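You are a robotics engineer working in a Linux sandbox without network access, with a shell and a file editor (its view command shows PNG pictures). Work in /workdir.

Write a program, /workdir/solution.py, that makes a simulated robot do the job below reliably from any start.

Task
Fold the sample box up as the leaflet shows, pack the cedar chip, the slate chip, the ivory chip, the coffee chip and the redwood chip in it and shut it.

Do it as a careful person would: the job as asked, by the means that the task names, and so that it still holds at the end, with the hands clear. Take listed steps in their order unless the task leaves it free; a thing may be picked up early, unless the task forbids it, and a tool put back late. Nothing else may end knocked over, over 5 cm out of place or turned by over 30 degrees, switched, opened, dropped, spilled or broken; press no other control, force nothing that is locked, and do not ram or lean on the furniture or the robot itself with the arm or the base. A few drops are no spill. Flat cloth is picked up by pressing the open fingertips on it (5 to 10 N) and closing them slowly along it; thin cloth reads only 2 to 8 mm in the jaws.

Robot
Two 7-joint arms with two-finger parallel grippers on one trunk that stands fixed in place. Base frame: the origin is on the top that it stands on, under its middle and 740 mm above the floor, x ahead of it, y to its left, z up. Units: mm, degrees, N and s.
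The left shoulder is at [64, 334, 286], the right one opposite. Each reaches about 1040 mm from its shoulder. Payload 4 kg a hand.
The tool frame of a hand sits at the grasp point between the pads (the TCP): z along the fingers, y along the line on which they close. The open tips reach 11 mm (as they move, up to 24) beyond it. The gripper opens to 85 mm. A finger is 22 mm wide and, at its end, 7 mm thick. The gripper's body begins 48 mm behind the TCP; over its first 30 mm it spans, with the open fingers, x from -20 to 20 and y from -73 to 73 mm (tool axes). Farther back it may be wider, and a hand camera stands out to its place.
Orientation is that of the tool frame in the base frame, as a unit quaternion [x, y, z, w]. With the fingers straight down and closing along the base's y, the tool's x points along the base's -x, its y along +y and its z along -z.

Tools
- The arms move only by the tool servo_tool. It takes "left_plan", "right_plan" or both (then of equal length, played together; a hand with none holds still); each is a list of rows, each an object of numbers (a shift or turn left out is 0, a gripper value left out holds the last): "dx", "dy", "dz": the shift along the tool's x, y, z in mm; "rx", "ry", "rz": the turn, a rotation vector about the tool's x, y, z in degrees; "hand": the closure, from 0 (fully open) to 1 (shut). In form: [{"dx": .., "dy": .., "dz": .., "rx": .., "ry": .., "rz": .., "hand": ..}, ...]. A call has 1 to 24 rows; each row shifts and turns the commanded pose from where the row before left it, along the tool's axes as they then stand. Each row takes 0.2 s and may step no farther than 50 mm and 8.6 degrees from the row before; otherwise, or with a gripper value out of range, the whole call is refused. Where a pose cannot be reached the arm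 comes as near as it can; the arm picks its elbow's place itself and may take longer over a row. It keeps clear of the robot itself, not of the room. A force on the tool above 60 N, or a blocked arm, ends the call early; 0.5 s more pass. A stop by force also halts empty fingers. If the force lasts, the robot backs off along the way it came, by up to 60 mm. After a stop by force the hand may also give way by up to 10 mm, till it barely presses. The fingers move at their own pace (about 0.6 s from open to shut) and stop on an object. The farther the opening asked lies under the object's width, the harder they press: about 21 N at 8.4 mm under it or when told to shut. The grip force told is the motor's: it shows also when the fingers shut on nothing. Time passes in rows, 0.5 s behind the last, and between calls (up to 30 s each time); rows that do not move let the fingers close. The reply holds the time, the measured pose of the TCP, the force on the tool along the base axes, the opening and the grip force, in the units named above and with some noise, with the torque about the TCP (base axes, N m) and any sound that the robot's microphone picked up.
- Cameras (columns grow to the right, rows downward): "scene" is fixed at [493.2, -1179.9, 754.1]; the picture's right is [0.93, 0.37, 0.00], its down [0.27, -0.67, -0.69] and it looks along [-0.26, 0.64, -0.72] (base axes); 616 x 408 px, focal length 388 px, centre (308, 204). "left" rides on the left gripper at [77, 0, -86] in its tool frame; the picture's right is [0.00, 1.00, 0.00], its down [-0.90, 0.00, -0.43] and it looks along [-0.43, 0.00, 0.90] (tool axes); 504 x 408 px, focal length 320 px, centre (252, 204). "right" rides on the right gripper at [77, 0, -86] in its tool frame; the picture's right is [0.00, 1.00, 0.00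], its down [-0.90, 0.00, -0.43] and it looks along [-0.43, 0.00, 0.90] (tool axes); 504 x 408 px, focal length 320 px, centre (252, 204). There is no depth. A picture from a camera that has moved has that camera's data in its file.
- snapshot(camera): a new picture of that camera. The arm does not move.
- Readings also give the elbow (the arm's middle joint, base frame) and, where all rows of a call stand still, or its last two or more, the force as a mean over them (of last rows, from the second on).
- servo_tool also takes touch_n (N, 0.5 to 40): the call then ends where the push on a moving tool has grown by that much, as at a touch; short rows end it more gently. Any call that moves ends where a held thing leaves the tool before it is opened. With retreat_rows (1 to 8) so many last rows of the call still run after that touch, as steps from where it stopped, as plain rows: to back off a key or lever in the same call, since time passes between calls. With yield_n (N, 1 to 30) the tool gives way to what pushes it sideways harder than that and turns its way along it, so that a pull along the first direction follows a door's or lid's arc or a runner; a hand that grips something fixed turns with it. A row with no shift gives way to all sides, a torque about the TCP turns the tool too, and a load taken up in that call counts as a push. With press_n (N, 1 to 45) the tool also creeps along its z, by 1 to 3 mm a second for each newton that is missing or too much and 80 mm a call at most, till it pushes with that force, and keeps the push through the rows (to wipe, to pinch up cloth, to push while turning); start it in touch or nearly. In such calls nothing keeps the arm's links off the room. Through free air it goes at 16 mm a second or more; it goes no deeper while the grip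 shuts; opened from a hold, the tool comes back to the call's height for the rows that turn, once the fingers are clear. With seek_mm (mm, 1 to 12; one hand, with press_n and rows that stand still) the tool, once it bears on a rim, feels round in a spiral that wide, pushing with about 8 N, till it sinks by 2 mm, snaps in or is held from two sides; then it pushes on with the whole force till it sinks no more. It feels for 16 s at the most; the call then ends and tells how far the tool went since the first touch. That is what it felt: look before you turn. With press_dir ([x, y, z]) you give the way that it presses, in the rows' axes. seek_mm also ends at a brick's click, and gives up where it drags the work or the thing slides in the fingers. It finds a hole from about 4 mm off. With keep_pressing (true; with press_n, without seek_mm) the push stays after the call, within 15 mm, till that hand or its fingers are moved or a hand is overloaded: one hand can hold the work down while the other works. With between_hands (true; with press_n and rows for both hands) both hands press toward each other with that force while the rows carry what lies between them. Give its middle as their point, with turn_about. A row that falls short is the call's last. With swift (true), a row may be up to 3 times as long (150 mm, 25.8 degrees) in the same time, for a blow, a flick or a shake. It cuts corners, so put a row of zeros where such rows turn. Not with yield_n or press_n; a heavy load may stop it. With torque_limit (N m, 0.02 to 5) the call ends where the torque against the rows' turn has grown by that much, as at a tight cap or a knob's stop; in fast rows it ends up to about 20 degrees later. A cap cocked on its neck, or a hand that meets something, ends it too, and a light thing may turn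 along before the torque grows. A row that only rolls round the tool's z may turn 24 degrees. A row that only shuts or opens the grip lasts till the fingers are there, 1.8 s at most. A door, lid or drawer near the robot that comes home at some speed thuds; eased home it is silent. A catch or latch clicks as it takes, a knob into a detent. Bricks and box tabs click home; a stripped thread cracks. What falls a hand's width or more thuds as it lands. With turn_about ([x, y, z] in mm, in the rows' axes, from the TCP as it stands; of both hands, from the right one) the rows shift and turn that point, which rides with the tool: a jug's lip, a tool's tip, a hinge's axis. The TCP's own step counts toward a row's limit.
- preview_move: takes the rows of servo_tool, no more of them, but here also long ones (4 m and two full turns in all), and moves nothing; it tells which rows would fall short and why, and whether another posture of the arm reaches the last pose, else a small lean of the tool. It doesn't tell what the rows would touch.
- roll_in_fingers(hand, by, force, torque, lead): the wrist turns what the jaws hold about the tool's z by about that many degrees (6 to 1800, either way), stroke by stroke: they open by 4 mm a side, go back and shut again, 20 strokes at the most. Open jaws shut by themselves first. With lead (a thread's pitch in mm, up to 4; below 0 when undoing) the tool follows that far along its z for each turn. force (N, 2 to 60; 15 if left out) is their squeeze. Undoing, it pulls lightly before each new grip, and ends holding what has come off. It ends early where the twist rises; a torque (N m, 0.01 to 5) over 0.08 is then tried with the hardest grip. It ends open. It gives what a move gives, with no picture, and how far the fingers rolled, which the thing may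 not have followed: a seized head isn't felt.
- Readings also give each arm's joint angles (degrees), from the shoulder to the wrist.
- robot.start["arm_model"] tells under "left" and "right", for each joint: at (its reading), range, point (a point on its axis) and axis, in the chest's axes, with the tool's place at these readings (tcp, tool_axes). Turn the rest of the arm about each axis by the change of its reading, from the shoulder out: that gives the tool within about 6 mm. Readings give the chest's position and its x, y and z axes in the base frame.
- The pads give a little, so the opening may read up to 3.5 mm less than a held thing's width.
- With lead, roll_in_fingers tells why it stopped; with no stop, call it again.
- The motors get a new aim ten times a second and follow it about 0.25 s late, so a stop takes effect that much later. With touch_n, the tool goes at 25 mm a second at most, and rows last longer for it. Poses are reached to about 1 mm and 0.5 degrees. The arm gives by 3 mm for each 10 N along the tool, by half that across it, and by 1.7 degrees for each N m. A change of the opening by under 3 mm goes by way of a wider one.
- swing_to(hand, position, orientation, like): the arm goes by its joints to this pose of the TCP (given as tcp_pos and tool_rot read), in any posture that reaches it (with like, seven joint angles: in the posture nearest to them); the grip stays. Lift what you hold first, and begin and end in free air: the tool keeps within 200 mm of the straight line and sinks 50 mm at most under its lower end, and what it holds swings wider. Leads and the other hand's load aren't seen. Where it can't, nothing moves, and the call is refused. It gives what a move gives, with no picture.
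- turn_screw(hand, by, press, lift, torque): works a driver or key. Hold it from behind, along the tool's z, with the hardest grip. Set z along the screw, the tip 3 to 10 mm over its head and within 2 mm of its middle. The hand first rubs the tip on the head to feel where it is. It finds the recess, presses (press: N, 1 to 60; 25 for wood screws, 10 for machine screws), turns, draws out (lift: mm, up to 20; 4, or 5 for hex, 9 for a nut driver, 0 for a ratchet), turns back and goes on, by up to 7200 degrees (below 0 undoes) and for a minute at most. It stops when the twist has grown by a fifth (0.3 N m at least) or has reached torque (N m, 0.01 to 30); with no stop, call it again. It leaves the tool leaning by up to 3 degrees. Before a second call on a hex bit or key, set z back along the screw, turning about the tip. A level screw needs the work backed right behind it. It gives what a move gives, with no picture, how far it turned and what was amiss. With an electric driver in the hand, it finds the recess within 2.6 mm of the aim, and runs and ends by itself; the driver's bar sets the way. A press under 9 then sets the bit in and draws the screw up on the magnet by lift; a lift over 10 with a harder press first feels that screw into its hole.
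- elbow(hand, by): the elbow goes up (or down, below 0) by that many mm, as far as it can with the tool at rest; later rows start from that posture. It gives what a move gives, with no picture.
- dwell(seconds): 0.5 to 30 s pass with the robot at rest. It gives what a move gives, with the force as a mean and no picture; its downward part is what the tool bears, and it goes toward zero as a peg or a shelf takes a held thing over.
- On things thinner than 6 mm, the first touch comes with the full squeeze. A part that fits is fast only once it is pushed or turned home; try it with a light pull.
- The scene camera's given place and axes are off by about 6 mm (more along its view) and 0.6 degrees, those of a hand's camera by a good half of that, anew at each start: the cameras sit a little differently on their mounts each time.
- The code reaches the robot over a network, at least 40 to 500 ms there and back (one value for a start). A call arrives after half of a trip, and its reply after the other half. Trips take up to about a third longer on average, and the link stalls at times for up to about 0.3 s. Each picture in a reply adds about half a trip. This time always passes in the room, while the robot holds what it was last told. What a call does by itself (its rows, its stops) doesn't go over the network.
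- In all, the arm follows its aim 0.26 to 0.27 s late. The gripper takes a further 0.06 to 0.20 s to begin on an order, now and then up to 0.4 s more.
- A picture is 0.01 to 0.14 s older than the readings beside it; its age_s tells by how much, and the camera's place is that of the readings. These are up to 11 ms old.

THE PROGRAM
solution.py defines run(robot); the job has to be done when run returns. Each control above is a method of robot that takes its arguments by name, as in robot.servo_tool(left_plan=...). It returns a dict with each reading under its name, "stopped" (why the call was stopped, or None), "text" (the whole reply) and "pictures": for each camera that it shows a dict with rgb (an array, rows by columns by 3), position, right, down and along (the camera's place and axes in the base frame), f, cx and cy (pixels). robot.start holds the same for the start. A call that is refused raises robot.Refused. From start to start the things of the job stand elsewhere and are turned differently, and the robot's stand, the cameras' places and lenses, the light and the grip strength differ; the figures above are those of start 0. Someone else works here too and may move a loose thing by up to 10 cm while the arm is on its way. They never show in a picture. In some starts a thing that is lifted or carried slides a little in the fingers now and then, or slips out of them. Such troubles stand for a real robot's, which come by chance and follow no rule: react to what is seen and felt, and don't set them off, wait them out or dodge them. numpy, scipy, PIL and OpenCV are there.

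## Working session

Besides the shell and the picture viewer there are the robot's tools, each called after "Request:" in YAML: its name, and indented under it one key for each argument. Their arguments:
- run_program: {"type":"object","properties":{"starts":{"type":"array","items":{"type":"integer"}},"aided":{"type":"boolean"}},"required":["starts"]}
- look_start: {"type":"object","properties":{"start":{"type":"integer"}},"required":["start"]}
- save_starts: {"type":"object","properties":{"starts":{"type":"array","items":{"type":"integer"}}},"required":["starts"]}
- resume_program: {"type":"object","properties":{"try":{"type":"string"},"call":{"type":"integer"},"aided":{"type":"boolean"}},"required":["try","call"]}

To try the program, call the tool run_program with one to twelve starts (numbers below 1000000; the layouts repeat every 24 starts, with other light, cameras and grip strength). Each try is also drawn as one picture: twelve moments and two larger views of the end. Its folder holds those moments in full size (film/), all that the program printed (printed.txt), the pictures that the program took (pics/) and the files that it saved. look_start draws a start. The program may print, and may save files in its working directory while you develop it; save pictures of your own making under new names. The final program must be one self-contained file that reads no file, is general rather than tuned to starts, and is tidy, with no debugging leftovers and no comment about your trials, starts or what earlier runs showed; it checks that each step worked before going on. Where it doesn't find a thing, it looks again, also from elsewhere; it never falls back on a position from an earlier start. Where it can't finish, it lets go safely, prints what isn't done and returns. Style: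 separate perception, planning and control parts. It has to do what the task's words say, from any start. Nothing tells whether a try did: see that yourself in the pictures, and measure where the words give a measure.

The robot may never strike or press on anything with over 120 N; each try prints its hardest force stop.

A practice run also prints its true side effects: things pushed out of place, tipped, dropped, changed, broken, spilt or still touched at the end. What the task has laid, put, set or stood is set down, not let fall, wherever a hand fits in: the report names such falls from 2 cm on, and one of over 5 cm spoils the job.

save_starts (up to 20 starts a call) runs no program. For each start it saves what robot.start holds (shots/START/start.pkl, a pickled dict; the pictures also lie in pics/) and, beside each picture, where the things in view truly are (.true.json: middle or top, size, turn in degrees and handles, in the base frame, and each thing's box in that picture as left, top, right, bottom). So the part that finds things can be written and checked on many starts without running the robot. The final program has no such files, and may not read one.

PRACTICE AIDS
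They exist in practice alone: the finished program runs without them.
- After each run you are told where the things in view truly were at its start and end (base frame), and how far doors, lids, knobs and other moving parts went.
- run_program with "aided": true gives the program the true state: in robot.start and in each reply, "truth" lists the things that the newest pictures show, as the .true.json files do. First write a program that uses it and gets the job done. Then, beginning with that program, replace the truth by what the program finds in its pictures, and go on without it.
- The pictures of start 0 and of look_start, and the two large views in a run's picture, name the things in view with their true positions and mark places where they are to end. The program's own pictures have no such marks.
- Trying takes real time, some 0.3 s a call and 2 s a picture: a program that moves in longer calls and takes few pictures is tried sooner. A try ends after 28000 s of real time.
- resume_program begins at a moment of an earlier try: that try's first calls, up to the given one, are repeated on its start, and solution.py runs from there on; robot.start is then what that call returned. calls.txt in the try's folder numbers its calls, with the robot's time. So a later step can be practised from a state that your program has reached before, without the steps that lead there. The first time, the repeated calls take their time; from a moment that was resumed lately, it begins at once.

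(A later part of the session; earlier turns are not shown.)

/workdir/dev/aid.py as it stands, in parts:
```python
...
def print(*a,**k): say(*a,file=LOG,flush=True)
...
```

Request:
run_program:
  starts: [2,6,14,19,4,9]
  aided: true

```text
start 2: the program ran to its end; ended at 1190 s after 518 calls; force stops 0; side effects: sample slate is still touched; picture: runs/086_start2/film.png
truly, at the start (base frame, mm): sample box middle [285.0, -547.0, 2.0], turned -179.0 degrees; cedar chip middle [235.0, -258.0, 10.0], turned -21.0 degrees; sample box inside top [285.0, -548.0, 3.0], turned -179.0 degrees; slate chip middle [335.0, -249.0, 10.0], turned -178.0 degrees; ivory chip middle [273.0, -144.0, 10.0], turned 155.0 degrees; coffee chip middle [152.0, -151.0, 10.0], turned -4.0 degrees; redwood chip middle [144.0, -254.0, 10.0], turned -98.0 degrees; sample box left side middle [420.0, -544.0, 2.0], turned to 0.0 degrees (shut 90.0, open 0.0); sample box left back ear middle [422.0, -654.0, 2.0], turned to 0.0 degrees (shut 90.0, open 0.0); sample box left front ear middle [418.0, -431.0, 2.0], turned to -0.0 degrees (shut 90.0, open 0.0); sample box left lid wing middle [415.0, -763.0, 2.0], turned to 0.0 degrees (shut 90.0, open 0.0); sample box back wall middle [287.0, -657.0, 2.0], turned to -0.0 degrees (shut 90.0, open 0.0); sample box front wall middle [282.0, -436.0, 2.0], turned to -0.0 degrees (shut 90.0, open 0.0); sample box lid middle [289.0, -763.0, 2.0], turned to 0.0 degrees (shut 90.0, open 0.0); sample box wall top middle [282.0, -408.0, 2.0], turned to -0.0 degrees (shut 90.0, open 0.0); sample box inner wall middle [281.0, -382.0, 2.0], turned to -0.0 degrees (shut 90.0, open 0.0)
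truly, at the end (base frame, mm): sample box middle [201.0, -440.0, 2.0], turned -119.0 degrees; cedar chip middle [235.0, -258.0, 10.0], turned -21.0 degrees; sample box inside top [203.0, -440.0, 3.0], turned -119.0 degrees; slate chip middle [334.0, -249.0, 10.0], turned -177.0 degrees; ivory chip middle [273.0, -144.0, 10.0], turned 155.0 degrees; coffee chip middle [152.0, -151.0, 10.0], turned -4.0 degrees; redwood chip middle [144.0, -254.0, 10.0], turned -98.0 degrees; sample box left side middle [255.0, -342.0, 26.0], turned to 90.0 degrees (shut 90.0, open 0.0); sample box left back ear middle [317.0, -407.0, 25.0], turned to 84.3 degrees (shut 90.0, open 0.0); sample box left lid wing middle [434.0, -435.0, 70.0], turned to 60.0 degrees (shut 90.0, open 0.0); sample box back wall middle [296.0, -492.0, 11.0], turned to 24.4 degrees (shut 90.0, open 0.0); sample box inner wall middle [131.0, -401.0, 27.0], turned to 97.9 degrees (shut 90.0, open 0.0); sample box wall top middle [128.0, -399.0, 50.0], turned to 81.1 degrees (shut 90.0, open 0.0); sample box lid middle [381.0, -539.0, 54.0], turned to -0.5 degrees (shut 90.0, open 0.0); green t-shirt middle [242.0, 54.0, 41.0], its own corners (two of the hem, then the upper outer ends) [[378.0, 10.0, 2.0], [242.0, 35.0, 1.0], [328.0, 131.0, 3.0], [312.0, -25.0, 1.0]], the middle of its top edge [102.0, 63.0, 9.0], 13% lying open; sample box right back ear middle [235.0, -555.0, 26.0], turned to 85.1 degrees (shut 90.0, open 0.0)
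truly, parts that move: sample box left side turns from 90 (shut) to 0 (open) degrees: 0 at the start, 0 to 149.6 on the way, 90 at the end; sample box left back ear turns from 90 (shut) to 0 (open) degrees: 0 at the start, -40.4 to 144.1 on the way, 84.3 at the end; sample box left front ear turns from 90 (shut) to 0 (open) degrees: -0 at the start, -40.4 to 139.5 on the way, 89.6 at the end; sample box left lid wing turns from 90 (shut) to 0 (open) degrees: 0 at the start, 0 to 104.8 on the way, 60 at the end; sample box back wall turns from 90 (shut) to 0 (open) degrees: -0 at the start, -2.5 to 65 on the way, 24.4 at the end; sample box front wall turns from 90 (shut) to 0 (open) degrees: -0 at the start, -0 to 90.5 on the way, 89.5 at the end; sample box lid turns from 90 (shut) to 0 (open) degrees: 0 at the start, -1.7 to 1.5 on the way, -0.5 at the end; sample box wall top turns from 90 (shut) to 0 (open) degrees: -0 at the start, -0 to 98.4 on the way, 81.1 at the end
FAIL <run_path>.Trouble: the move of the right hand ended early: stopped in row 6 (right hand): the force on the tool changed by as much as was asked; the commanded pose now lies on the row's line, as far 
calls 518 cpu 70 fw90 wt81 iw98 bw24 lf96 rs90 rfe90 rbe85 rlw60 ls90 lfe90 lbe84 llw60

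start 6: the program ran to its end; ended at 846 s after 370 calls; force stops 0; side effects: none; picture: runs/086_start6/film.png
truly, at the start (base frame, mm): sample box middle [204.0, -469.0, 2.0], turned 179.0 degrees; cedar chip middle [364.0, -170.0, 10.0], turned 81.0 degrees; slate chip middle [360.0, -3.0, 10.0], turned -80.0 degrees; ivory chip middle [244.0, -188.0, 10.0], turned 138.0 degrees; coffee chip middle [167.0, -73.0, 10.0], turned 65.0 degrees; redwood chip middle [103.0, -168.0, 10.0], turned 35.0 degrees; sample box left side middle [340.0, -471.0, 2.0], turned to 0.0 degrees (shut 90.0, open 0.0); sample box left front ear middle [341.0, -358.0, 2.0], turned to -0.0 degrees (shut 90.0, open 0.0); sample box left back ear middle [338.0, -581.0, 2.0], turned to 0.0 degrees (shut 90.0, open 0.0); green t-shirt middle [242.0, 154.0, 41.0], its own corners (two of the hem, then the upper outer ends) [[378.0, 110.0, 2.0], [242.0, 135.0, 1.0], [328.0, 231.0, 3.0], [312.0, 75.0, 1.0]], the middle of its top edge [102.0, 163.0, 9.0], 13% lying open; sample box front wall middle [206.0, -358.0, 2.0], turned to -0.0 degrees (shut 90.0, open 0.0); sample box left lid wing middle [327.0, -690.0, 2.0], turned to 0.0 degrees (shut 90.0, open 0.0); sample box back wall middle [203.0, -580.0, 2.0], turned to -0.0 degrees (shut 90.0, open 0.0); sample box wall top middle [206.0, -331.0, 2.0], turned to -0.0 degrees (shut 90.0, open 0.0); sample box inner wall middle [206.0, -304.0, 2.0], turned to -0.0 degrees (shut 90.0, open 0.0); sample box lid middle [201.0, -685.0, 2.0], turned to 0.0 degrees (shut 90.0, open 0.0)
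truly, at the end (base frame, mm): sample box middle [344.0, -468.0, 2.0], turned 176.0 degrees; cedar chip middle [364.0, -170.0, 10.0], turned 81.0 degrees; sample box inside top [344.0, -470.0, 3.0], turned 176.0 degrees; slate chip middle [360.0, -3.0, 10.0], turned -80.0 degrees; ivory chip middle [244.0, -188.0, 10.0], turned 138.0 degrees; coffee chip middle [167.0, -73.0, 10.0], turned 65.0 degrees; redwood chip middle [103.0, -168.0, 10.0], turned 35.0 degrees; sample box inner wall middle [356.0, -306.0, 19.0], turned to 1.3 degrees (shut 90.0, open 0.0); sample box wall top middle [354.0, -331.0, 12.0], turned to 1.2 degrees (shut 90.0, open 0.0); sample box right front ear middle [265.0, -375.0, 29.0], turned to 82.8 degrees (shut 90.0, open 0.0); sample box front wall middle [352.0, -358.0, 7.0], turned to 12.2 degrees (shut 90.0, open 0.0); sample box left front ear middle [433.0, -388.0, 26.0], turned to 82.9 degrees (shut 90.0, open 0.0); sample box right side middle [230.0, -460.0, 26.0], turned to 83.9 degrees (shut 90.0, open 0.0); sample box left side middle [455.0, -476.0, 26.0], turned to 89.2 degrees (shut 90.0, open 0.0); green t-shirt middle [242.0, 154.0, 41.0], its own corners (two of the hem, then the upper outer ends) [[378.0, 110.0, 2.0], [242.0, 135.0, 1.0], [328.0, 231.0, 3.0], [312.0, 75.0, 1.0]], the middle of its top edge [102.0, 163.0, 9.0], 13% lying open; sample box back wall middle [336.0, -579.0, 2.0], turned to 0.0 degrees (shut 90.0, open 0.0)
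truly, parts that move: sample box left side turns from 90 (shut) to 0 (open) degrees: 0 at the start, 0 to 149.7 on the way, 89.2 at the end; sample box left front ear turns from 90 (shut) to 0 (open) degrees: -0 at the start, -40.7 to 143.7 on the way, 82.9 at the end; sample box left back ear turns from 90 (shut) to 0 (open) degrees: 0 at the start, -40.6 to 0.6 on the way, -19.3 at the end; sample box front wall turns from 90 (shut) to 0 (open) degrees: -0 at the start, -0 to 28 on the way, 12.2 at the end; sample box left lid wing turns from 90 (shut) to 0 (open) degrees: 0 at the start, 0 to 0 on the way, 0 at the end; sample box back wall turns from 90 (shut) to 0 (open) degrees: -0 at the start, -2.7 to 2.8 on the way, 0 at the end; sample box wall top turns from 90 (shut) to 0 (open) degrees: -0 at the start, -0 to 5.4 on the way, 1.2 at the end; sample box inner wall turns from 90 (shut) to 0 (open) degrees: -0 at the start, -0 to 3.8 on the way, 1.3 at the end
FAIL <run_path>.Trouble: the front wall is not folded: it stands at 12 degrees
calls 370 cpu 44 fw12 rs84 rfe83 rbe-21 ls89 lfe83 lbe-19

start 14: the program ran to its end; ended at 1043 s after 439 calls; force stops 0; side effects: none; picture: runs/086_start14/film.png
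truly, at the start (base frame, mm): sample box middle [506.0, -317.0, 2.0], turned -127.0 degrees; cedar chip middle [345.0, -90.0, 10.0], turned -42.0 degrees; sample box inside top [507.0, -318.0, 3.0], turned -127.0 degrees; slate chip middle [134.0, -145.0, 10.0], turned 45.0 degrees; ivory chip middle [385.0, 70.0, 10.0], turned 132.0 degrees; coffee chip middle [491.0, -56.0, 10.0], turned 165.0 degrees; redwood chip middle [259.0, -35.0, 10.0], turned 159.0 degrees; sample box left front ear middle [496.0, -141.0, 2.0], turned to 0.0 degrees (shut 90.0, open 0.0); sample box right back ear middle [514.0, -491.0, 2.0], turned to 0.0 degrees (shut 90.0, open 0.0); sample box right side middle [425.0, -425.0, 2.0], turned to -0.0 degrees (shut 90.0, open 0.0); sample box back wall middle [595.0, -383.0, 2.0], turned to -0.0 degrees (shut 90.0, open 0.0); leaflet middle [281.0, -500.0, 133.0], turned 149.0 degrees; sample box left side middle [587.0, -208.0, 2.0], turned to -0.0 degrees (shut 90.0, open 0.0); sample box right lid wing middle [607.0, -548.0, 2.0], turned to 0.0 degrees (shut 90.0, open 0.0); sample box lid middle [679.0, -446.0, 2.0], turned to 0.0 degrees (shut 90.0, open 0.0); sample box right front ear middle [335.0, -358.0, 2.0], turned to 0.0 degrees (shut 90.0, open 0.0)
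truly, at the end (base frame, mm): sample box middle [478.0, -276.0, 2.0], turned -128.0 degrees; cedar chip middle [345.0, -90.0, 10.0], turned -42.0 degrees; sample box inside top [479.0, -277.0, 3.0], turned -128.0 degrees; slate chip middle [134.0, -145.0, 10.0], turned 45.0 degrees; ivory chip middle [385.0, 70.0, 10.0], turned 132.0 degrees; coffee chip middle [491.0, -56.0, 10.0], turned 165.0 degrees; redwood chip middle [259.0, -35.0, 10.0], turned 159.0 degrees; sample box left back ear middle [638.0, -247.0, 25.0], turned to -19.1 degrees (shut 90.0, open 0.0); sample box left front ear middle [462.0, -158.0, 27.0], turned to 86.9 degrees (shut 90.0, open 0.0); sample box left side middle [547.0, -187.0, 26.0], turned to 86.8 degrees (shut 90.0, open 0.0); sample box back wall middle [565.0, -344.0, 2.0], turned to 0.0 degrees (shut 90.0, open 0.0); sample box inner wall middle [371.0, -194.0, 43.0], turned to 33.8 degrees (shut 90.0, open 0.0); sample box front wall middle [391.0, -209.0, 7.0], turned to 14.2 degrees (shut 90.0, open 0.0); sample box wall top middle [371.0, -194.0, 16.0], turned to 45.8 degrees (shut 90.0, open 0.0); sample box left lid wing middle [728.0, -311.0, 2.0], turned to 0.0 degrees (shut 90.0, open 0.0); sample box lid middle [649.0, -409.0, 2.0], turned to -0.0 degrees (shut 90.0, open 0.0)
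truly, parts that move: sample box left front ear turns from 90 (shut) to 0 (open) degrees: 0 at the start, -40.3 to 147.7 on the way, 86.9 at the end; sample box right back ear turns from 90 (shut) to 0 (open) degrees: 0 at the start, -46 to 0.4 on the way, -22.4 at the end; sample box right side turns from 90 (shut) to 0 (open) degrees: -0 at the start, -0 to 151.1 on the way, 87.6 at the end; sample box back wall turns from 90 (shut) to 0 (open) degrees: -0 at the start, -2.2 to 3.5 on the way, 0 at the end; sample box left side turns from 90 (shut) to 0 (open) degrees: -0 at the start, -0 to 149.6 on the way, 86.8 at the end; sample box right lid wing turns from 90 (shut) to 0 (open) degrees: 0 at the start, 0 to 0.2 on the way, 0.2 at the end; sample box lid turns from 90 (shut) to 0 (open) degrees: 0 at the start, -0.4 to 0.1 on the way, -0 at the end; sample box right front ear turns from 90 (shut) to 0 (open) degrees: 0 at the start, -46.1 to 142.3 on the way, 83.6 at the end
FAIL <run_path>.Trouble: the inner wall is not folded: the inner wall does not come up to the front wall
calls 439 cpu 50 fw14 wt46 iw34 rs88 rfe84 rbe-22 ls87 lfe87 lbe-19

start 19: the program ran to its end; ended at 995 s after 415 calls; force stops 0; side effects: none; picture: runs/086_start19/film.png
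truly, at the start (base frame, mm): sample box middle [254.0, -521.0, 2.0], turned -175.0 degrees; cedar chip middle [336.0, -250.0, 10.0], turned 133.0 degrees; sample box inside top [254.0, -523.0, 3.0], turned -175.0 degrees; slate chip middle [414.0, -157.0, 10.0], turned 1.0 degrees; ivory chip middle [133.0, -109.0, 10.0], turned -110.0 degrees; coffee chip middle [274.0, -149.0, 10.0], turned -157.0 degrees; redwood chip middle [122.0, -242.0, 10.0], turned 107.0 degrees; sample box left side middle [389.0, -510.0, 2.0], turned to 0.0 degrees (shut 90.0, open 0.0); sample box left back ear middle [398.0, -620.0, 2.0], turned to 0.0 degrees (shut 90.0, open 0.0); sample box left front ear middle [380.0, -398.0, 2.0], turned to -0.0 degrees (shut 90.0, open 0.0); sample box left lid wing middle [397.0, -729.0, 2.0], turned to 0.0 degrees (shut 90.0, open 0.0); green t-shirt middle [242.0, 54.0, 41.0], its own corners (two of the hem, then the upper outer ends) [[378.0, 10.0, 2.0], [242.0, 35.0, 1.0], [328.0, 131.0, 3.0], [312.0, -25.0, 1.0]], the middle of its top edge [102.0, 63.0, 9.0], 13% lying open; sample box back wall middle [263.0, -631.0, 2.0], turned to -0.0 degrees (shut 90.0, open 0.0); sample box front wall middle [245.0, -411.0, 2.0], turned to -0.0 degrees (shut 90.0, open 0.0); sample box lid middle [272.0, -737.0, 2.0], turned to 0.0 degrees (shut 90.0, open 0.0); sample box wall top middle [243.0, -383.0, 2.0], turned to -0.0 degrees (shut 90.0, open 0.0)
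truly, at the end (base frame, mm): sample box middle [253.0, -641.0, 2.0], turned -36.0 degrees; cedar chip middle [336.0, -250.0, 10.0], turned 133.0 degrees; sample box inside top [254.0, -640.0, 3.0], turned -36.0 degrees; slate chip middle [414.0, -157.0, 10.0], turned 1.0 degrees; ivory chip middle [133.0, -109.0, 10.0], turned -110.0 degrees; coffee chip middle [274.0, -149.0, 10.0], turned -157.0 degrees; redwood chip middle [122.0, -242.0, 10.0], turned 107.0 degrees; sample box back wall middle [318.0, -552.0, 2.0], turned to 0.0 degrees (shut 90.0, open 0.0); sample box inner wall middle [178.0, -743.0, 42.0], turned to 43.0 degrees (shut 90.0, open 0.0); sample box right front ear middle [268.0, -759.0, 26.0], turned to 86.4 degrees (shut 90.0, open 0.0); sample box right back ear middle [417.0, -631.0, 25.0], turned to -32.6 degrees (shut 90.0, open 0.0); sample box wall top middle [173.0, -749.0, 17.0], turned to 55.9 degrees (shut 90.0, open 0.0); sample box front wall middle [187.0, -730.0, 8.0], turned to 14.7 degrees (shut 90.0, open 0.0); sample box left back ear middle [221.0, -482.0, 25.0], turned to -13.7 degrees (shut 90.0, open 0.0); sample box right side middle [342.0, -708.0, 26.0], turned to 89.8 degrees (shut 90.0, open 0.0); sample box lid middle [381.0, -468.0, 2.0], turned to -0.0 degrees (shut 90.0, open 0.0)
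truly, parts that move: sample box left side turns from 90 (shut) to 0 (open) degrees: 0 at the start, 0 to 147.3 on the way, 85.1 at the end; sample box left back ear turns from 90 (shut) to 0 (open) degrees: 0 at the start, -30.3 to 1.1 on the way, -13.7 at the end; sample box left front ear turns from 90 (shut) to 0 (open) degrees: -0 at the start, -30.4 to 143 on the way, 83.1 at the end; sample box left lid wing turns from 90 (shut) to 0 (open) degrees: 0 at the start, 0 to 0.2 on the way, 0.2 at the end; sample box back wall turns from 90 (shut) to 0 (open) degrees: -0 at the start, -2.5 to 0.4 on the way, 0 at the end; sample box front wall turns from 90 (shut) to 0 (open) degrees: -0 at the start, -0 to 89.8 on the way, 14.7 at the end; sample box lid turns from 90 (shut) to 0 (open) degrees: 0 at the start, -0.8 to 0 on the way, -0 at the end; sample box wall top turns from 90 (shut) to 0 (open) degrees: -0 at the start, -0 to 97.5 on the way, 55.9 at the end
FAIL <run_path>.Trouble: the inner wall is not folded: the inner wall does not come up to the front wall
calls 415 cpu 62 fw15 wt56 iw43 rs90 rfe86 rbe-33 ls85 lfe83 lbe-14

start 4: the program ran to its end; ended at 1220 s after 519 calls; force stops 0; side effects: sample coffee is still touched; picture: runs/086_start4/film.png
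truly, at the start (base frame, mm): sample box middle [141.0, 637.0, 2.0], turned 155.0 degrees; cedar chip middle [166.0, 257.0, 10.0], turned -173.0 degrees; sample box inside top [140.0, 636.0, 3.0], turned 155.0 degrees; slate chip middle [284.0, 257.0, 10.0], turned -13.0 degrees; ivory chip middle [44.0, 221.0, 10.0], turned -70.0 degrees; coffee chip middle [376.0, 313.0, 10.0], turned -179.0 degrees; redwood chip middle [287.0, 351.0, 10.0], turned -73.0 degrees; leaflet middle [480.0, 654.0, 133.0], turned -81.0 degrees; sample box left side middle [264.0, 580.0, 2.0], turned to 0.0 degrees (shut 90.0, open 0.0); green t-shirt middle [158.0, 46.0, 41.0], its own corners (two of the hem, then the upper outer ends) [[21.0, 90.0, 2.0], [158.0, 65.0, 1.0], [72.0, -31.0, 3.0], [88.0, 125.0, 1.0]], the middle of its top edge [298.0, 37.0, 9.0], 13% lying open; sample box left front ear middle [311.0, 682.0, 2.0], turned to -0.0 degrees (shut 90.0, open 0.0); sample box left back ear middle [217.0, 480.0, 2.0], turned to 0.0 degrees (shut 90.0, open 0.0); sample box left lid wing middle [162.0, 385.0, 2.0], turned to 0.0 degrees (shut 90.0, open 0.0); sample box front wall middle [187.0, 738.0, 2.0], turned to -0.0 degrees (shut 90.0, open 0.0)
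truly, at the end (base frame, mm): sample box middle [198.0, 458.0, 2.0], turned 34.0 degrees; cedar chip middle [166.0, 257.0, 10.0], turned -173.0 degrees; sample box inside top [197.0, 459.0, 3.0], turned 34.0 degrees; slate chip middle [284.0, 257.0, 10.0], turned -13.0 degrees; ivory chip middle [44.0, 221.0, 10.0], turned -70.0 degrees; coffee chip middle [376.0, 315.0, 10.0], turned -172.0 degrees; redwood chip middle [287.0, 351.0, 10.0], turned -73.0 degrees; sample box front wall middle [247.0, 386.0, 26.0], turned to 89.5 degrees (shut 90.0, open 0.0); sample box wall top middle [245.0, 389.0, 50.0], turned to 81.5 degrees (shut 90.0, open 0.0); sample box inner wall middle [243.0, 392.0, 27.0], turned to 97.6 degrees (shut 90.0, open 0.0); sample box right side middle [290.0, 521.0, 26.0], turned to 90.1 degrees (shut 90.0, open 0.0); sample box left side middle [106.0, 394.0, 26.0], turned to 89.0 degrees (shut 90.0, open 0.0); sample box right back ear middle [220.0, 575.0, 25.0], turned to 87.0 degrees (shut 90.0, open 0.0); green t-shirt middle [158.0, 46.0, 41.0], its own corners (two of the hem, then the upper outer ends) [[21.0, 90.0, 2.0], [158.0, 65.0, 1.0], [72.0, -31.0, 3.0], [88.0, 125.0, 1.0]], the middle of its top edge [298.0, 37.0, 9.0], 13% lying open; sample box back wall middle [136.0, 547.0, 11.0], turned to 24.1 degrees (shut 90.0, open 0.0); sample box left back ear middle [78.0, 481.0, 26.0], turned to 81.6 degrees (shut 90.0, open 0.0)
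truly, parts that move: sample box left side turns from 90 (shut) to 0 (open) degrees: 0 at the start, 0 to 154.7 on the way, 89 at the end; sample box left front ear turns from 90 (shut) to 0 (open) degrees: -0 at the start, -58.9 to 144.3 on the way, 89.6 at the end; sample box left back ear turns from 90 (shut) to 0 (open) degrees: 0 at the start, -58.8 to 139.8 on the way, 81.6 at the end; sample box left lid wing turns from 90 (shut) to 0 (open) degrees: 0 at the start, 0 to 104.7 on the way, 59.8 at the end; sample box front wall turns from 90 (shut) to 0 (open) degrees: -0 at the start, -1.5 to 90.2 on the way, 89.5 at the end; sample box right side turns from 90 (shut) to 0 (open) degrees: 0 at the start, 0 to 151.7 on the way, 90.1 at the end; sample box back wall turns from 90 (shut) to 0 (open) degrees: -0 at the start, -4.6 to 63.1 on the way, 24.1 at the end; sample box right back ear turns from 90 (shut) to 0 (open) degrees: 0 at the start, -48.6 to 149.9 on the way, 87 at the end
FAIL <run_path>.Trouble: the move of the left hand ended early: stopped in row 6 (left hand): the force on the tool changed by as much as was asked; the commanded pose now lies on the row's line, as far al
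calls 519 cpu 97 fw90 wt82 iw98 bw24 lf96 rs90 rfe90 rbe87 rlw60 ls89 lfe90 lbe82 llw60

start 9: the program ran to its end; ended at 1299 s after 605 calls; force stops 0; side effects: sample cedar is still touched; picture: runs/086_start9/film.png
truly, at the start (base frame, mm): sample box middle [271.0, -547.0, 2.0], turned 163.0 degrees; cedar chip middle [398.0, -181.0, 10.0], turned -129.0 degrees; sample box inside top [271.0, -548.0, 3.0], turned 163.0 degrees; slate chip middle [97.0, -204.0, 10.0], turned -25.0 degrees; ivory chip middle [371.0, -291.0, 10.0], turned 32.0 degrees; coffee chip middle [284.0, -180.0, 10.0], turned -166.0 degrees; redwood chip middle [192.0, -137.0, 10.0], turned -117.0 degrees; green t-shirt middle [242.0, 54.0, 41.0], its own corners (two of the hem, then the upper outer ends) [[378.0, 10.0, 2.0], [242.0, 36.0, 1.0], [328.0, 131.0, 3.0], [312.0, -25.0, 1.0]], the middle of its top edge [102.0, 63.0, 9.0], 13% lying open; sample box left front ear middle [433.0, -478.0, 2.0], turned to -0.0 degrees (shut 90.0, open 0.0); sample box left side middle [401.0, -586.0, 2.0], turned to 0.0 degrees (shut 90.0, open 0.0); sample box front wall middle [303.0, -441.0, 2.0], turned to -0.0 degrees (shut 90.0, open 0.0); sample box wall top middle [311.0, -414.0, 2.0], turned to -0.0 degrees (shut 90.0, open 0.0); sample box inner wall middle [319.0, -389.0, 2.0], turned to -0.0 degrees (shut 90.0, open 0.0); sample box left back ear middle [369.0, -691.0, 2.0], turned to 0.0 degrees (shut 90.0, open 0.0); sample box back wall middle [239.0, -653.0, 2.0], turned to -0.0 degrees (shut 90.0, open 0.0); sample box right front ear middle [174.0, -400.0, 2.0], turned to -0.0 degrees (shut 90.0, open 0.0)
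truly, at the end (base frame, mm): sample box middle [215.0, -404.0, 2.0], turned -114.0 degrees; cedar chip middle [398.0, -182.0, 10.0], turned -129.0 degrees; sample box inside top [216.0, -404.0, 3.0], turned -114.0 degrees; slate chip middle [97.0, -204.0, 10.0], turned -25.0 degrees; ivory chip middle [187.0, -237.0, 10.0], turned -66.0 degrees; coffee chip middle [282.0, -180.0, 10.0], turned -165.0 degrees; redwood chip middle [192.0, -137.0, 10.0], turned -117.0 degrees; sample box left side middle [261.0, -302.0, 26.0], turned to 90.2 degrees (shut 90.0, open 0.0); sample box left back ear middle [327.0, -361.0, 25.0], turned to 86.5 degrees (shut 90.0, open 0.0); sample box left lid wing middle [449.0, -381.0, 65.0], turned to 59.3 degrees (shut 90.0, open 0.0); sample box back wall middle [314.0, -448.0, 11.0], turned to 22.0 degrees (shut 90.0, open 0.0); green t-shirt middle [242.0, 54.0, 41.0], its own corners (two of the hem, then the upper outer ends) [[378.0, 10.0, 2.0], [242.0, 36.0, 1.0], [328.0, 131.0, 3.0], [312.0, -25.0, 1.0]], the middle of its top edge [102.0, 63.0, 9.0], 13% lying open; sample box lid middle [404.0, -489.0, 49.0], turned to -0.7 degrees (shut 90.0, open 0.0); sample box inner wall middle [142.0, -371.0, 27.0], turned to 97.5 degrees (shut 90.0, open 0.0); sample box wall top middle [139.0, -369.0, 50.0], turned to 81.5 degrees (shut 90.0, open 0.0); sample box front wall middle [136.0, -368.0, 26.0], turned to 89.5 degrees (shut 90.0, open 0.0)
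truly, parts that move: sample box left front ear turns from 90 (shut) to 0 (open) degrees: -0 at the start, -50 to 145.1 on the way, 89.6 at the end; sample box left side turns from 90 (shut) to 0 (open) degrees: 0 at the start, 0 to 152.1 on the way, 90.2 at the end; sample box front wall turns from 90 (shut) to 0 (open) degrees: -0 at the start, -0 to 89.9 on the way, 89.5 at the end; sample box wall top turns from 90 (shut) to 0 (open) degrees: -0 at the start, -0 to 97.6 on the way, 81.5 at the end; sample box inner wall turns from 90 (shut) to 0 (open) degrees: -0 at the start, -0 to 109.2 on the way, 97.5 at the end; sample box left back ear turns from 90 (shut) to 0 (open) degrees: 0 at the start, -49.9 to 148.2 on the way, 86.5 at the end; sample box back wall turns from 90 (shut) to 0 (open) degrees: -0 at the start, -2.4 to 62.3 on the way, 22 at the end; sample box right front ear turns from 90 (shut) to 0 (open) degrees: -0 at the start, -40 to 152.5 on the way, 89.6 at the end
FAIL <run_path>.Trouble: the move of the right hand ended early: stopped in row 6 (right hand): the force on the tool changed by as much as was asked; the commanded pose now lies on the row's line, as far 
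calls 605 cpu 161 fw90 wt82 iw98 bw22 lf95 rs90 rfe90 rbe84 rlw60 ls90 lfe90 lbe86 llw59
```

```bash
cd /workdir; sort -k2 -n /tmp/mem.txt | tail -1; sed -n '10p;30p' /tmp/mem.txt; for k in 6 14 19; do echo "== $k"; grep -v "^  File\|^    [a-z~^]\|^$" runs/086_start$k/log.txt | cut -c1-150 | sed 's/ rfe.*//' | tr '\n' '|' | sed 's/|    ->/ ->/g' | tr '|' '\n' | head -48; done
```

```text
== 6
survey 13 [-0.6 -0.1] 0.3 0.0 [449.6 418.9 223.9 822.8] [1, 1, 0, 1, 1]
[55] slide ('r', [330, 15]) [ 243.4 -549.1  179.3]
  [66] box shifted [-13.7  26.9] -0 -> F 1 10 
 
[76] raise_side left side ('r', [40, 10, 1]) ('l', [20, 40, 80, 42, 1])
  [91] box shifted [-15.  -3.] 1 -> F 25 19 
 ls89 lfe-20 lbe-20
[100] slide ('r', [0, -12, 1]) [ 340.7 -488.1  239.9] -> F 2 2 
 ls89 lfe-20 lbe-20
[123] raise_side right side ('r', [0, -10, -1]) ('l', [0, 0, 60, 33, 1])
  [138] box shifted [7.5 7.1] -0 -> F 26 20 
 rs89
[147] slide ('r', [0, -12, 1]) [ 386.3 -443.8 -200.7] -> F 1 1 
 rs89
[168] turn_ear left front ear ('r', [0, 0, 0]) ('l', [70, 0, 100, 24, 1]) -> F 18 1 
 rs89
[192] turn_ear right front ear ('l', [180, 10, 45]) ('r', [0, 0, 0, 12, 1]) -> F 1 19 
 rs84
[205] slide ('r', [0, 0, -1]) [ 346.7 -566.   179.4] -> F 1 1 
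 rs84
[224] tilt front wall ('r', [-1, -10, -1])
  [240] box shifted [ 2.7 92. ] -2 -> F 1 5 
 fw9 rs84
Trying the front wall again: it stands at 9 degrees
[248] tilt front wall ('r', [-1, -10, 1]) -> F 2 4 
 fw12 rs84
Trying the front wall again: it stands at 12 degrees
[273] tilt front wall ('r', [-1, -10, 1]) -> F 1 2 
 fw12 rs84
Trying the front wall again: it stands at 12 degrees
[298] tilt front wall ('r', [-1, -10, -1]) -> F 1 2 
 fw12 rs84
Trying the front wall again: it stands at 12 degrees
[324] tilt front wall ('r', [-1, -10, 1]) -> F 1 4 
 fw12 rs84
Trying the front wall again: it stands at 12 degrees
[349] tilt front wall ('r', [-1, -10, 1]) -> F 2 6 
 fw12 rs84
[370] FAIL most recent call last):
<run_path>.Trouble: it stands at 12 degrees
During handling of the above exception, another exception occurred:
Traceback (most recent call last):
<run_path>.Trouble: the front wall is not folded: it stands at 12 degrees
== 14
survey 14 [-0.2  1. ] 0.3 45.0 [401.9 306.9 279.6 972.8] [0, 1, 0, 1, 0]
[74] raise_side left side ('l', [-40, -5, 1]) ('r', [0, -40, 220, 42, 1]) -> F 20 27 
 ls89 lfe-19 lbe-19
[103] slide ('r', [0, 0, 1]) [ 585.8 -318.2  -86.6] -> F 1 1 
 ls89 lfe-19 lbe-19
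[121] raise_side right side ('r', [0, 0, -1]) ('l', [0, 0, 0, 33, 1]) -> F 25 19 
 rs90
[155] turn_ear left front ear ('l', [0, 10, 270]) ('r', [70, 0, 340, 0, 1]) -> F 1 18 
 rs90
[178] turn_ear right front ear ('r', [0, 0, 0]) ('l', [-70, -40, 20, 12, 1]) -> F 21 1 
 rs84
[191] slide ('r', [0, 0, 1]) [ 591.8 -317.  -127.7] -> F 2 2 
 rs90
[209] tilt front wall ('r', [-1, -10, 1]) -> F 2 3 
 fw16 rs88
[235] square left side ('r', [0, 0, -1]) -> F 2 1 
 fw16 rs88
[245] square right side ('r', [0, 0, 1]) -> F 1 0 
 fw16 rs90
[247] slide ('r', [0, 0, -1]) [ 470.7 -276.3 -128. ] -> F 2 1 
 fw16 rs90
[270] roll inner wall ('l', [25, 0, -1, 0]) ('r', [25, 68, 200, 24, 1])
  [278] STOP stopped in row 3 (left hand): the held thing left the tool; the commanded pose is now the measured one [[60.6, 64.3, 2.4, 47.6, -2.3, 67.
Trying the inner wall again: the inner wall does not come up to the front wall
[302] roll inner wall ('l', [0, 0, 1, 12]) ('r', [0, 68, 260, 24, 1])
Trying the inner wall again: the inner wall does not come up to the front wall
[329] roll inner wall ('l', [50, 10, -1, 0]) ('r', [50, 68, 240, 24, 1])
Trying the inner wall again: the inner wall does not come up to the front wall
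[368] roll inner wall ('l', [-50, 0, -1, 12]) ('r', [-50, 68, 240, 42, -1])
Trying the inner wall again: the inner wall does not come up to the front wall
[401] roll inner wall ('l', [0, 10, 1, 12]) ('r', [25, 35, 260, 24, 1])
Trying the inner wall again: the inner wall does not come up to the front wall
[426] roll inner wall ('l', [-75, 0, 1, -25]) ('r', [-75, 68, 240, 33, 1])
[439] FAIL l does not come up to the front wall")
<run_path>.Trouble: the inner wall does not come up to the front wall
During handling of the above exception, another exception occurred:
Traceback (most recent call last):
<run_path>.Trouble: the inner wall is not folded: the inner wall does not come up to the front wall
== 19
survey 15 [-0.4 -0.6] -0.3 0.0 [454.1 375.  229.6 923.7] [0, 1, 0, 1, 0]
[72] raise_side right side ('r', [40, -10, 1]) ('l', [0, 40, 80, 42, 1])
  [86] box shifted [18.1 -1.3] -1
  [97] box shifted [-9.9  3.8] -0 -> F 26 19 
 rs92
[97] slide ('r', [0, -24, 1]) [ 262.1 -525.2 -196. ] -> F 1 4 
 rs90
[117] raise_side left side ('r', [0, 10, 1]) ('l', [20, 0, 100, 33, 1])
  [133] box shifted [-14.8   0.1] 1 -> F 25 19 
 rs90
[147] turn_ear left front ear ('r', [90, 10, 270]) ('l', [70, -40, 80, 33, 1]) -> F 20 1 
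 rs90
[158] slide ('r', [0, -12, 1]) [ 328.7 -529.2  265. ] -> F 1 4 
 rs90
[178] turn_ear right front ear ('r', [0, 10, 135]) ('l', [-70, -40, 0, 24, 1]) -> F 19 2 
 rs83
[191] slide ('r', [0, 0, -1]) [ 330.2 -611.9  -74.7] -> F 1 1 
 rs90
[205] tilt front wall ('r', [1, -10, -1]) -> F 1 3 
 fw33 rs90
[222] square right side ('r', [0, 0, -1]) -> F 1 2 
 fw33 rs90
[232] square left side ('r', [0, -12, 1]) -> F 1 1 
 fw33 rs90
[234] slide ('r', [0, 0, -1]) [ 291. -576.  -55.] -> F 2 1 
 fw33 rs90
[255] roll inner wall ('r', [0, -20, 1, 0]) ('l', [0, 68, 0, 42, 1])
  [262] STOP stopped in row 3 (right hand): the held thing left the tool; the commanded pose is now the measured one [[77.3, 78.3, 2.0, 34.6, 28.8, 28
  [263] STOP stopped in row 3 (right hand): the held thing left the tool; the commanded pose is now the measured one [[77.3, 78.3, 2.0, 34.5, 28.8, 28
Trying the inner wall again: the inner wall does not come up to the front wall
[283] roll inner wall ('r', [-50, -20, 1, 0]) ('l', [-50, 68, 0, 33, 1])
Trying the inner wall again: the inner wall does not come up to the front wall
[302] slide ('r', [0, 0, -1]) [ 248.4 -623.7  -36.4] -> F 1 1 
 fw15 wt56 iw43 rs90
[323] roll inner wall ('r', [-25, -20, 1, 0]) ('l', [-25, 68, 300, 42, 1])
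Trying the inner wall again: the inner wall does not come up to the front wall
[349] roll inner wall ('r', [0, -20, 1, -25]) ('l', [-25, 68, 300, 42, -1])
Trying the inner wall again: the inner wall does not come up to the front wall
[375] roll inner wall ('r', [-25, -20, 1, 0]) ('l', [0, 68, 300, 50, 1])
Trying the inner wall again: the inner wall does not come up to the front wall
[402] roll inner wall ('r', [25, -20, 1, -12]) ('l', [25, 68, 300, 58, -1])
[415] FAIL l does not come up to the front wall")
<run_path>.Trouble: the inner wall does not come up to the front wall
During handling of the above exception, another exception occurred:
Traceback (most recent call last):
<run_path>.Trouble: the inner wall is not folded: the inner wall does not come up to the front wall
```

```bash
cd /workdir && cat > lg.sh <<'E'
#!/bin/bash
# lg.sh run_start [from line] [count] [width]
python3 - "$@" <<'P'
import sys,re
t=open(f'/workdir/runs/{sys.argv[1]}/log.txt').read(); t=re.sub(r'\n    -> ',' -> ',t); t=t.split('Traceback')[0] if 'FAIL' in t else t
L=[]
for l in t.splitlines():
    l=re.sub(r"[',\[\]]",lambda m:'' if m.group() in "'," else m.group(),l); l=re.sub(r' +',' ',l).replace('; the commanded pose is now the measured one','')
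    if len(sys.argv)<=5: l=l.split(' |')[0]
    L.append(l[:int(sys.argv[4]) if len(sys.argv)>4 else 130])
a=int(sys.argv[2]) if len(sys.argv)>2 else 0; n=int(sys.argv[3]) if len(sys.argv)>3 else 999
print('\n'.join(L[a:][:n]))
P
E
chmod +x lg.sh; for k in 2 4 9; do echo "== $k"; ./lg.sh 086_start$k; done
```

```text
== 2
survey 13 [-0.4 0.4] 0.1 0.0 [452.2 375. 226.4 928.9] [1 0 1 1 1]
[65] slide (r [330 15]) [ 224.6 -566.6 181.1]
 [76] box shifted [23.4 7.8] -1 -> F 1 9
[82] raise_side left side (r [0 10 1]) (l [20 0 80 42 1])
 [99] box shifted [-22.8 -5.1] 1 -> F 25 19
[108] slide (r [0 -12 1]) [ 309.3 -484.6 -98.5] -> F 1 1
[129] raise_side right side (r [0 -10 -1]) (l [0 0 0 33 1]) -> F 26 20
[158] turn_ear right front ear (r [0 20 135]) (l [-70 0 0 24 1]) -> F 19 1
[170] slide (r [0 -24 1]) [ 393.5 -404.2 -238.8] -> F 1 3
[191] turn_ear left front ear (r [90 0 0]) (l [70 0 140 12 1]) -> F 19 1
[203] slide (r [0 0 -1]) [ 352.8 -526.7 181.2] -> F 2 4
[220] tilt front wall (r [-1 -10 -1]) -> F 2 4
[240] square left side (r [0 0 -1]) -> F 2 1
[249] square right side (r [0 -24 1]) -> F 1 3
[251] slide (r [0 0 -1]) [ 352.8 -445.1 -199.2] -> F 1 3
[277] roll inner wall (l [50 -20 1 0]) (r [50 68 260 24 1]) -> F 11 26
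[301] clinch wall top (r [-30 10 -1])
 [305] TEXT heard: click click -> F 1 15
[317] turn_ear left back ear (r [0 0 0]) (l [70 -40 100 12 1]) -> F 20 1
[328] slide (r [0 -12 -1]) [ 354. -447. 221.4] -> F 1 1
[356] turn_ear right back ear (r [0 10 180]) (l [-70 0 100 24 1]) -> F 20 2
[368] slide (r [0 0 -1]) [ 355.1 -449.3 -198.6] -> F 2 1
[389] tilt back wall (r [-1 30 -1]) -> F 2 5
[413] crimp lid flap (r [15 -1]) -> F 1 2
[425] crimp right lid wing (r [30 -1]) -> F 1 2
[433] slide (r [0 -12 -1]) [ 278.1 -524.7 202.3] -> F 1 2
[457] crimp left lid wing (r [0 1]) -> F 1 4
[467] slide (r [0 -24 1]) [ 199.2 -440.3 -118.7] -> F 1 1
[482] flatten lid flap (r [0 0 1]) (l [-25 165 20 42 1]) -> F 20 5
[498] carry right [ 335.2 -249.5 9.5] (np.float64(-20.0) np.float64(0.0) np.float64(0.0)) 
 [512] STOP stopped in row 6 (right hand): the force on the tool changed by as much as was asked; the commanded pose now l [[32.9 
 [518] STOP stopped in row 6 (right hand): the force on the tool changed by as much as was asked; the commanded pose now l [[32.9 
[518] FAIL File "solution.py" line 1981 in put
 self.hands.go(hand [lifted(down -3)] 4 holding=True touch_n=3.0)
 ~~~~~~~~~~~~~^^^^^^^^^^^^^^^^^^^^^^^^^^^^^^^^^^^^^^^^^^^^^^^^^^^^^^^^
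 File "solution.py" line 1710 in go
 return self.move({hand: poses} step **options)
 ~~~~~~~~~^^^^^^^^^^^^^^^^^^^^^^^^^^^^^^^^
 File "solution.py" line 1704 in move
 raise Trouble(f"the move of the { and .join(paths)} hand ended early: {stopped or out of reach}")
<run_path>.Trouble: the move of the right hand ended early: stopped in row 6 (right hand): the force on the tool changed by as muc

== 4
Looking from elsewhere: the left hand cannot get out of the way
survey 13 [0. 0.8] 0.0 0.0 [ 624. 1027.3 52.2 374.9] [0 1 1 1 0]
[60] raise_side right side (l [0 5 1]) (r [-40 0 300 50 1])
 [75] box shifted [12. -1.2] 1 -> F 19 25
[86] slide (l [0 0 -1]) [148.4 638.9 -4.3] -> F 1 1
[110] raise_side left side (l [-20 10 -1]) (r [40 -20 100 50 1])
 [125] box shifted [18.2 1.8] 1
 [136] box shifted [-6.8 -4.3] -1 -> F 18 25
[136] slide (l [0 -12 -1]) [159.9 642.2 16. ] -> F 3 1
[168] turn_ear right front ear (l [45 10 135]) (r [-70 -40 100 58 -1]) -> F 1 19
[181] slide (l [0 -24 -1]) [119.9 526.7 76. ] -> F 6 1
[202] turn_ear left front ear (r [180 20 315]) (l [0 0 200 24 1]) -> F 19 2
[216] slide (l [0 24 -1]) [ 79.1 885.4 75.8]
 [225] box shifted [20.8 -5.7] 11 -> F 6 1
[225] slide (l [0 0 -1]) [ 59.9 919.8 67.1]
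 [234] box shifted [-60.6 7.1] 31 -> F 8 1
[234] slide (l [0 0 -1]) [ 79.3 926.9 38.1]
 [243] box shifted [-97.1 42.5] 56 -> F 31 2
[243] slide (l [0 0 -1]) [ 62.2 889.4 73.8] -> F 1 1
[258] tilt front wall (l [-1 -10 -1]) -> F 4 1
[278] square left side (l [0 0 -1]) -> F 1 1
[287] square right side (l [0 0 1]) -> F 1 1
[289] slide (l [0 0 -1]) [183.5 609.1 114. ] -> F 2 1
[308] roll inner wall (l [0 -20 1 0]) (r [0 68 0 50 1]) -> F 10 25
[328] clinch wall top (l [0 -10 1])
 [332] TEXT heard: click click -> F 16 1
[335] slide (l [0 24 -1]) [230.3 495.2 33.6] -> F 1 1
[358] turn_ear right back ear (l [0 10 135]) (r [-70 0 80 24 1]) -> F 1 19
[374] turn_ear left back ear (l [225 20 135]) (r [-70 0 80 24 1]) -> F 1 20
[397] tilt back wall (l [1 30 -1]) -> F 4 2
[419] crimp lid flap (l [-15 1]) -> F 1 1
[433] crimp left lid wing (l [-30 1]) -> F 1 1
[440] slide (l [0 24 -1]) [193.5 459.1 33.3] -> F 1 1
[459] crimp right lid wing (l [15 -1]) -> F 2 1
[476] flatten lid flap (l [0 10 1]) (r [0 165 80 50 -1]) -> F 4 20
[495] carry left [375.8 314. 9.5] (np.float64(-30.0) np.float64(0.0) np.float64(0.0)) 
 [512] STOP stopped in row 6 (left hand): the force on the tool changed by as much as was asked; the commanded pose now li [[-88.0
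 [519] STOP stopped in row 6 (left hand): the force on the tool changed by as much as was asked; the commanded pose now li [[29.2 
[519] FAIL File "solution.py" line 1981 in put
 self.hands.go(hand [lifted(down -3)] 4 holding=True touch_n=3.0)
 ~~~~~~~~~~~~~^^^^^^^^^^^^^^^^^^^^^^^^^^^^^^^^^^^^^^^^^^^^^^^^^^^^^^^^
 File "solution.py" line 1710 in go
 return self.move({hand: poses} step **options)
 ~~~~~~~~~^^^^^^^^^^^^^^^^^^^^^^^^^^^^^^^^
 File "solution.py" line 1704 in move
 raise Trouble(f"the move of the { and .join(paths)} hand ended early: {stopped or out of reach}")
<run_path>.Trouble: the move of the left hand ended early: stopped in row 6 (left hand): the force on the tool changed by as much 

== 9
survey 12 [-0.1 -0.2] 0.2 0.0 [452.2 375.2 228.3 924.6] [1 2 1 2 1]
[69] set_aside 
[69] carry left [ 282.5 -181.5 9.5] (0 0 0) 
 [82] STOP stopped in row 6 (left hand): the force on the tool changed by as much as was asked; the commanded pose now li [[94.8 4
 [86] STOP stopped in row 6 (left hand): the force on the tool changed by as much as was asked; the commanded pose now li [[65.8 5
Trying the left side again: the move of the left hand ended early: stopped in row 6 (left hand): the force on the tool changed by 
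[92] set_aside 
[92] carry left [ 371.2 -291.5 9.5] (10 0 0) 
Planning anew: the fingers did not get the chip
[97] set_aside 
[97] carry left [ 371.2 -291.5 9.5] (10 0 0) 
Planning anew: the chip is not where it was
[99] set_aside 
[99] carry left [ 371.2 -291.5 9.5] (10 0 0) 
Planning anew: the chip is not where it was
[101] set_aside 
[101] carry left [ 371.2 -291.5 9.5] (10 0 0) 
Planning anew: the chip is not where it was
[103] set_aside 
[103] carry left [ 371.2 -291.5 9.5] (10 0 0) 
Planning anew: the chip is not where it was
[105] set_aside 
[105] carry left [ 371.2 -291.5 9.5] (10 0 0) 
Planning anew: the chip is not where it was
[107] set_aside 
[107] carry left [ 371.2 -291.5 9.5] (10 0 0) 
Planning anew: the chip is not where it was
[109] set_aside 
[109] carry left [ 371.2 -291.5 9.5] (10 0 0) 
Planning anew: the chip is not where it was
Trying the left side again: the box could not be brought into place
[115] set_aside 
[115] carry left [ 371.2 -291.5 9.5] (10 0 0) 
Planning anew: the chip is not where it was
[117] set_aside 
[117] carry left [ 371.2 -291.5 9.5] (10 0 0) 
Planning anew: the chip is not where it was
[119] set_aside 
[119] carry left [ 371.2 -291.5 9.5] (10 0 0) 
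Planning anew: the chip is not where it was
[121] set_aside 
[121] carry left [ 371.2 -291.5 9.5] (10 0 0) 
Planning anew: the chip is not where it was
[123] set_aside 
[123] carry left [ 371.2 -291.5 9.5] (10 0 0) 
Planning anew: the chip is not where it was
[125] set_aside 
[125] carry left [ 371.2 -291.5 9.5] (10 0 0) 
Planning anew: the chip is not where it was
[127] set_aside 
[127] carry left [ 371.2 -291.5 9.5] (10 0 0) 
Planning anew: the chip is not where it was
[129] set_aside 
[129] carry left [ 371.2 -291.5 9.5] (10 0 0) 
Planning anew: the chip is not where it was
Trying the left side again: the box could not be brought into place
[135] set_aside 
[135] carry left [ 371.2 -291.5 9.5] (10 0 0) 
Planning anew: the chip is not where it was
[137] set_aside 
[137] carry left [ 371.2 -291.5 9.5] (10 0 0) 
Planning anew: the chip is not where it was
[139] set_aside 
[139] carry left [ 371.2 -291.5 9.5] (10 0 0) 
Planning anew: the chip is not where it was
[141] set_aside 
[141] carry left [ 371.2 -291.5 9.5] (10 0 0) 
Planning anew: the chip is not where it was
[143] set_aside 
[143] carry left [ 371.2 -291.5 9.5] (10 0 0) 
Planning anew: the chip is not where it was
[145] set_aside 
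[145] carry left [ 371.2 -291.5 9.5] (10 0 0) 
Planning anew: the chip is not where it was
[147] set_aside 
[147] carry left [ 371.2 -291.5 9.5] (10 0 0) 
Planning anew: the chip is not where it was
[149] set_aside 
[149] carry left [ 371.2 -291.5 9.5] (10 0 0) 
Planning anew: the chip is not where it was
Trying the left side again: the box could not be brought into place
[155] slide (r [330 15]) [ 310.6 -547.1 163.3]
 [165] box shifted [-11.7 0.7] 0 -> F 1 11
[175] raise_side right side (r [40 -15 -1]) (l [-20 40 100 58 -1])
 [191] box shifted [19.3 -5.7] -1
 [200] box shifted [-10.6 6.2] 0 -> F 26 21
[200] slide (r [0 -24 1]) [ 229.2 -551.9 183. ] -> F 2 4
[228] raise_side left side (r [-40 10 1]) (l [40 -40 60 58 -1])
 [244] box shifted [-14.2 -4.9] 1 -> F 26 19
[253] slide (r [0 -12 1]) [ 299.8 -475.1 -116.3] -> F 1 2
[276] turn_ear left front ear (l [90 10 315]) (r [70 40 220 12 1]) -> F 1 18
[301] turn_ear right front ear (r [0 20 135]) (l [-70 0 80 24 1]) -> F 20 2
[314] slide (r [0 -12 1]) [ 340.5 -599.2 -76.1] -> F 2 1
[335] tilt front wall (r [1 -10 -1]) -> F 1 5
[355] square right side (r [0 0 -1]) -> F 1 2
[365] square left side (r [0 -12 1]) -> F 1 1
[367] slide (r [0 0 -1]) [ 341.4 -602.7 -55.6] -> F 1 1
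[387] roll inner wall (r [-50 -20 1 0]) (l [-50 35 0 42 1]) -> F 25 9
[406] clinch wall top (r [0 -10 1])
 [410] TEXT heard: click click -> F 1 16
[413] slide (r [0 -12 1]) [ 382.5 -485. -176.2] -> F 1 2
[435] turn_ear left back ear (r [0 0 0]) (l [70 0 80 33 1]) -> F 19 1
[451] turn_ear right back ear (r [0 10 225]) (l [0 0 80 42 1]) -> F 18 1
[462] slide (r [0 0 -1]) [ 384.4 -491.4 -216. ] -> F 2 2
[482] tilt back wall (r [-1 30 -1]) -> F 1 4
[505] crimp lid flap (r [15 -1]) -> F 1 2
[513] slide (r [0 -12 -1]) [ 261.4 -529.6 205.1] -> F 2 2
[537] crimp left lid wing (r [0 1]) -> F 1 1
[552] crimp right lid wing (r [15 -1]) -> F 1 3
[562] slide (r [0 -24 1]) [ 213.8 -405.9 -114.1] -> F 1 1
[576] flatten lid flap (r [50 0 1]) (l [0 165 20 33 1]) -> F 20 4
[592] carry right [ 397.5 -181.5 9.5] (np.float64(-20.0) np.float64(0.0) np.float64(0.0)) 
 [602] STOP stopped in row 6 (right hand): the force on the tool changed by as much as was asked; the commanded pose now l [[27.6 
 [605] STOP stopped in row 6 (right hand): the force on the tool changed by as much as was asked; the commanded pose now l [[27.6 
[605] FAIL File "solution.py" line 1981 in put
 self.hands.go(hand [lifted(down -3)] 4 holding=True touch_n=3.0)
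 ~~~~~~~~~~~~~^^^^^^^^^^^^^^^^^^^^^^^^^^^^^^^^^^^^^^^^^^^^^^^^^^^^^^^^
 File "solution.py" line 1710 in go
 return self.move({hand: poses} step **options)
 ~~~~~~~~~^^^^^^^^^^^^^^^^^^^^^^^^^^^^^^^^
 File "solution.py" line 1704 in move
 raise Trouble(f"the move of the { and .join(paths)} hand ended early: {stopped or out of reach}")
<run_path>.Trouble: the move of the right hand ended early: stopped in row 6 (right hand): the force on the tool changed by as muc
```

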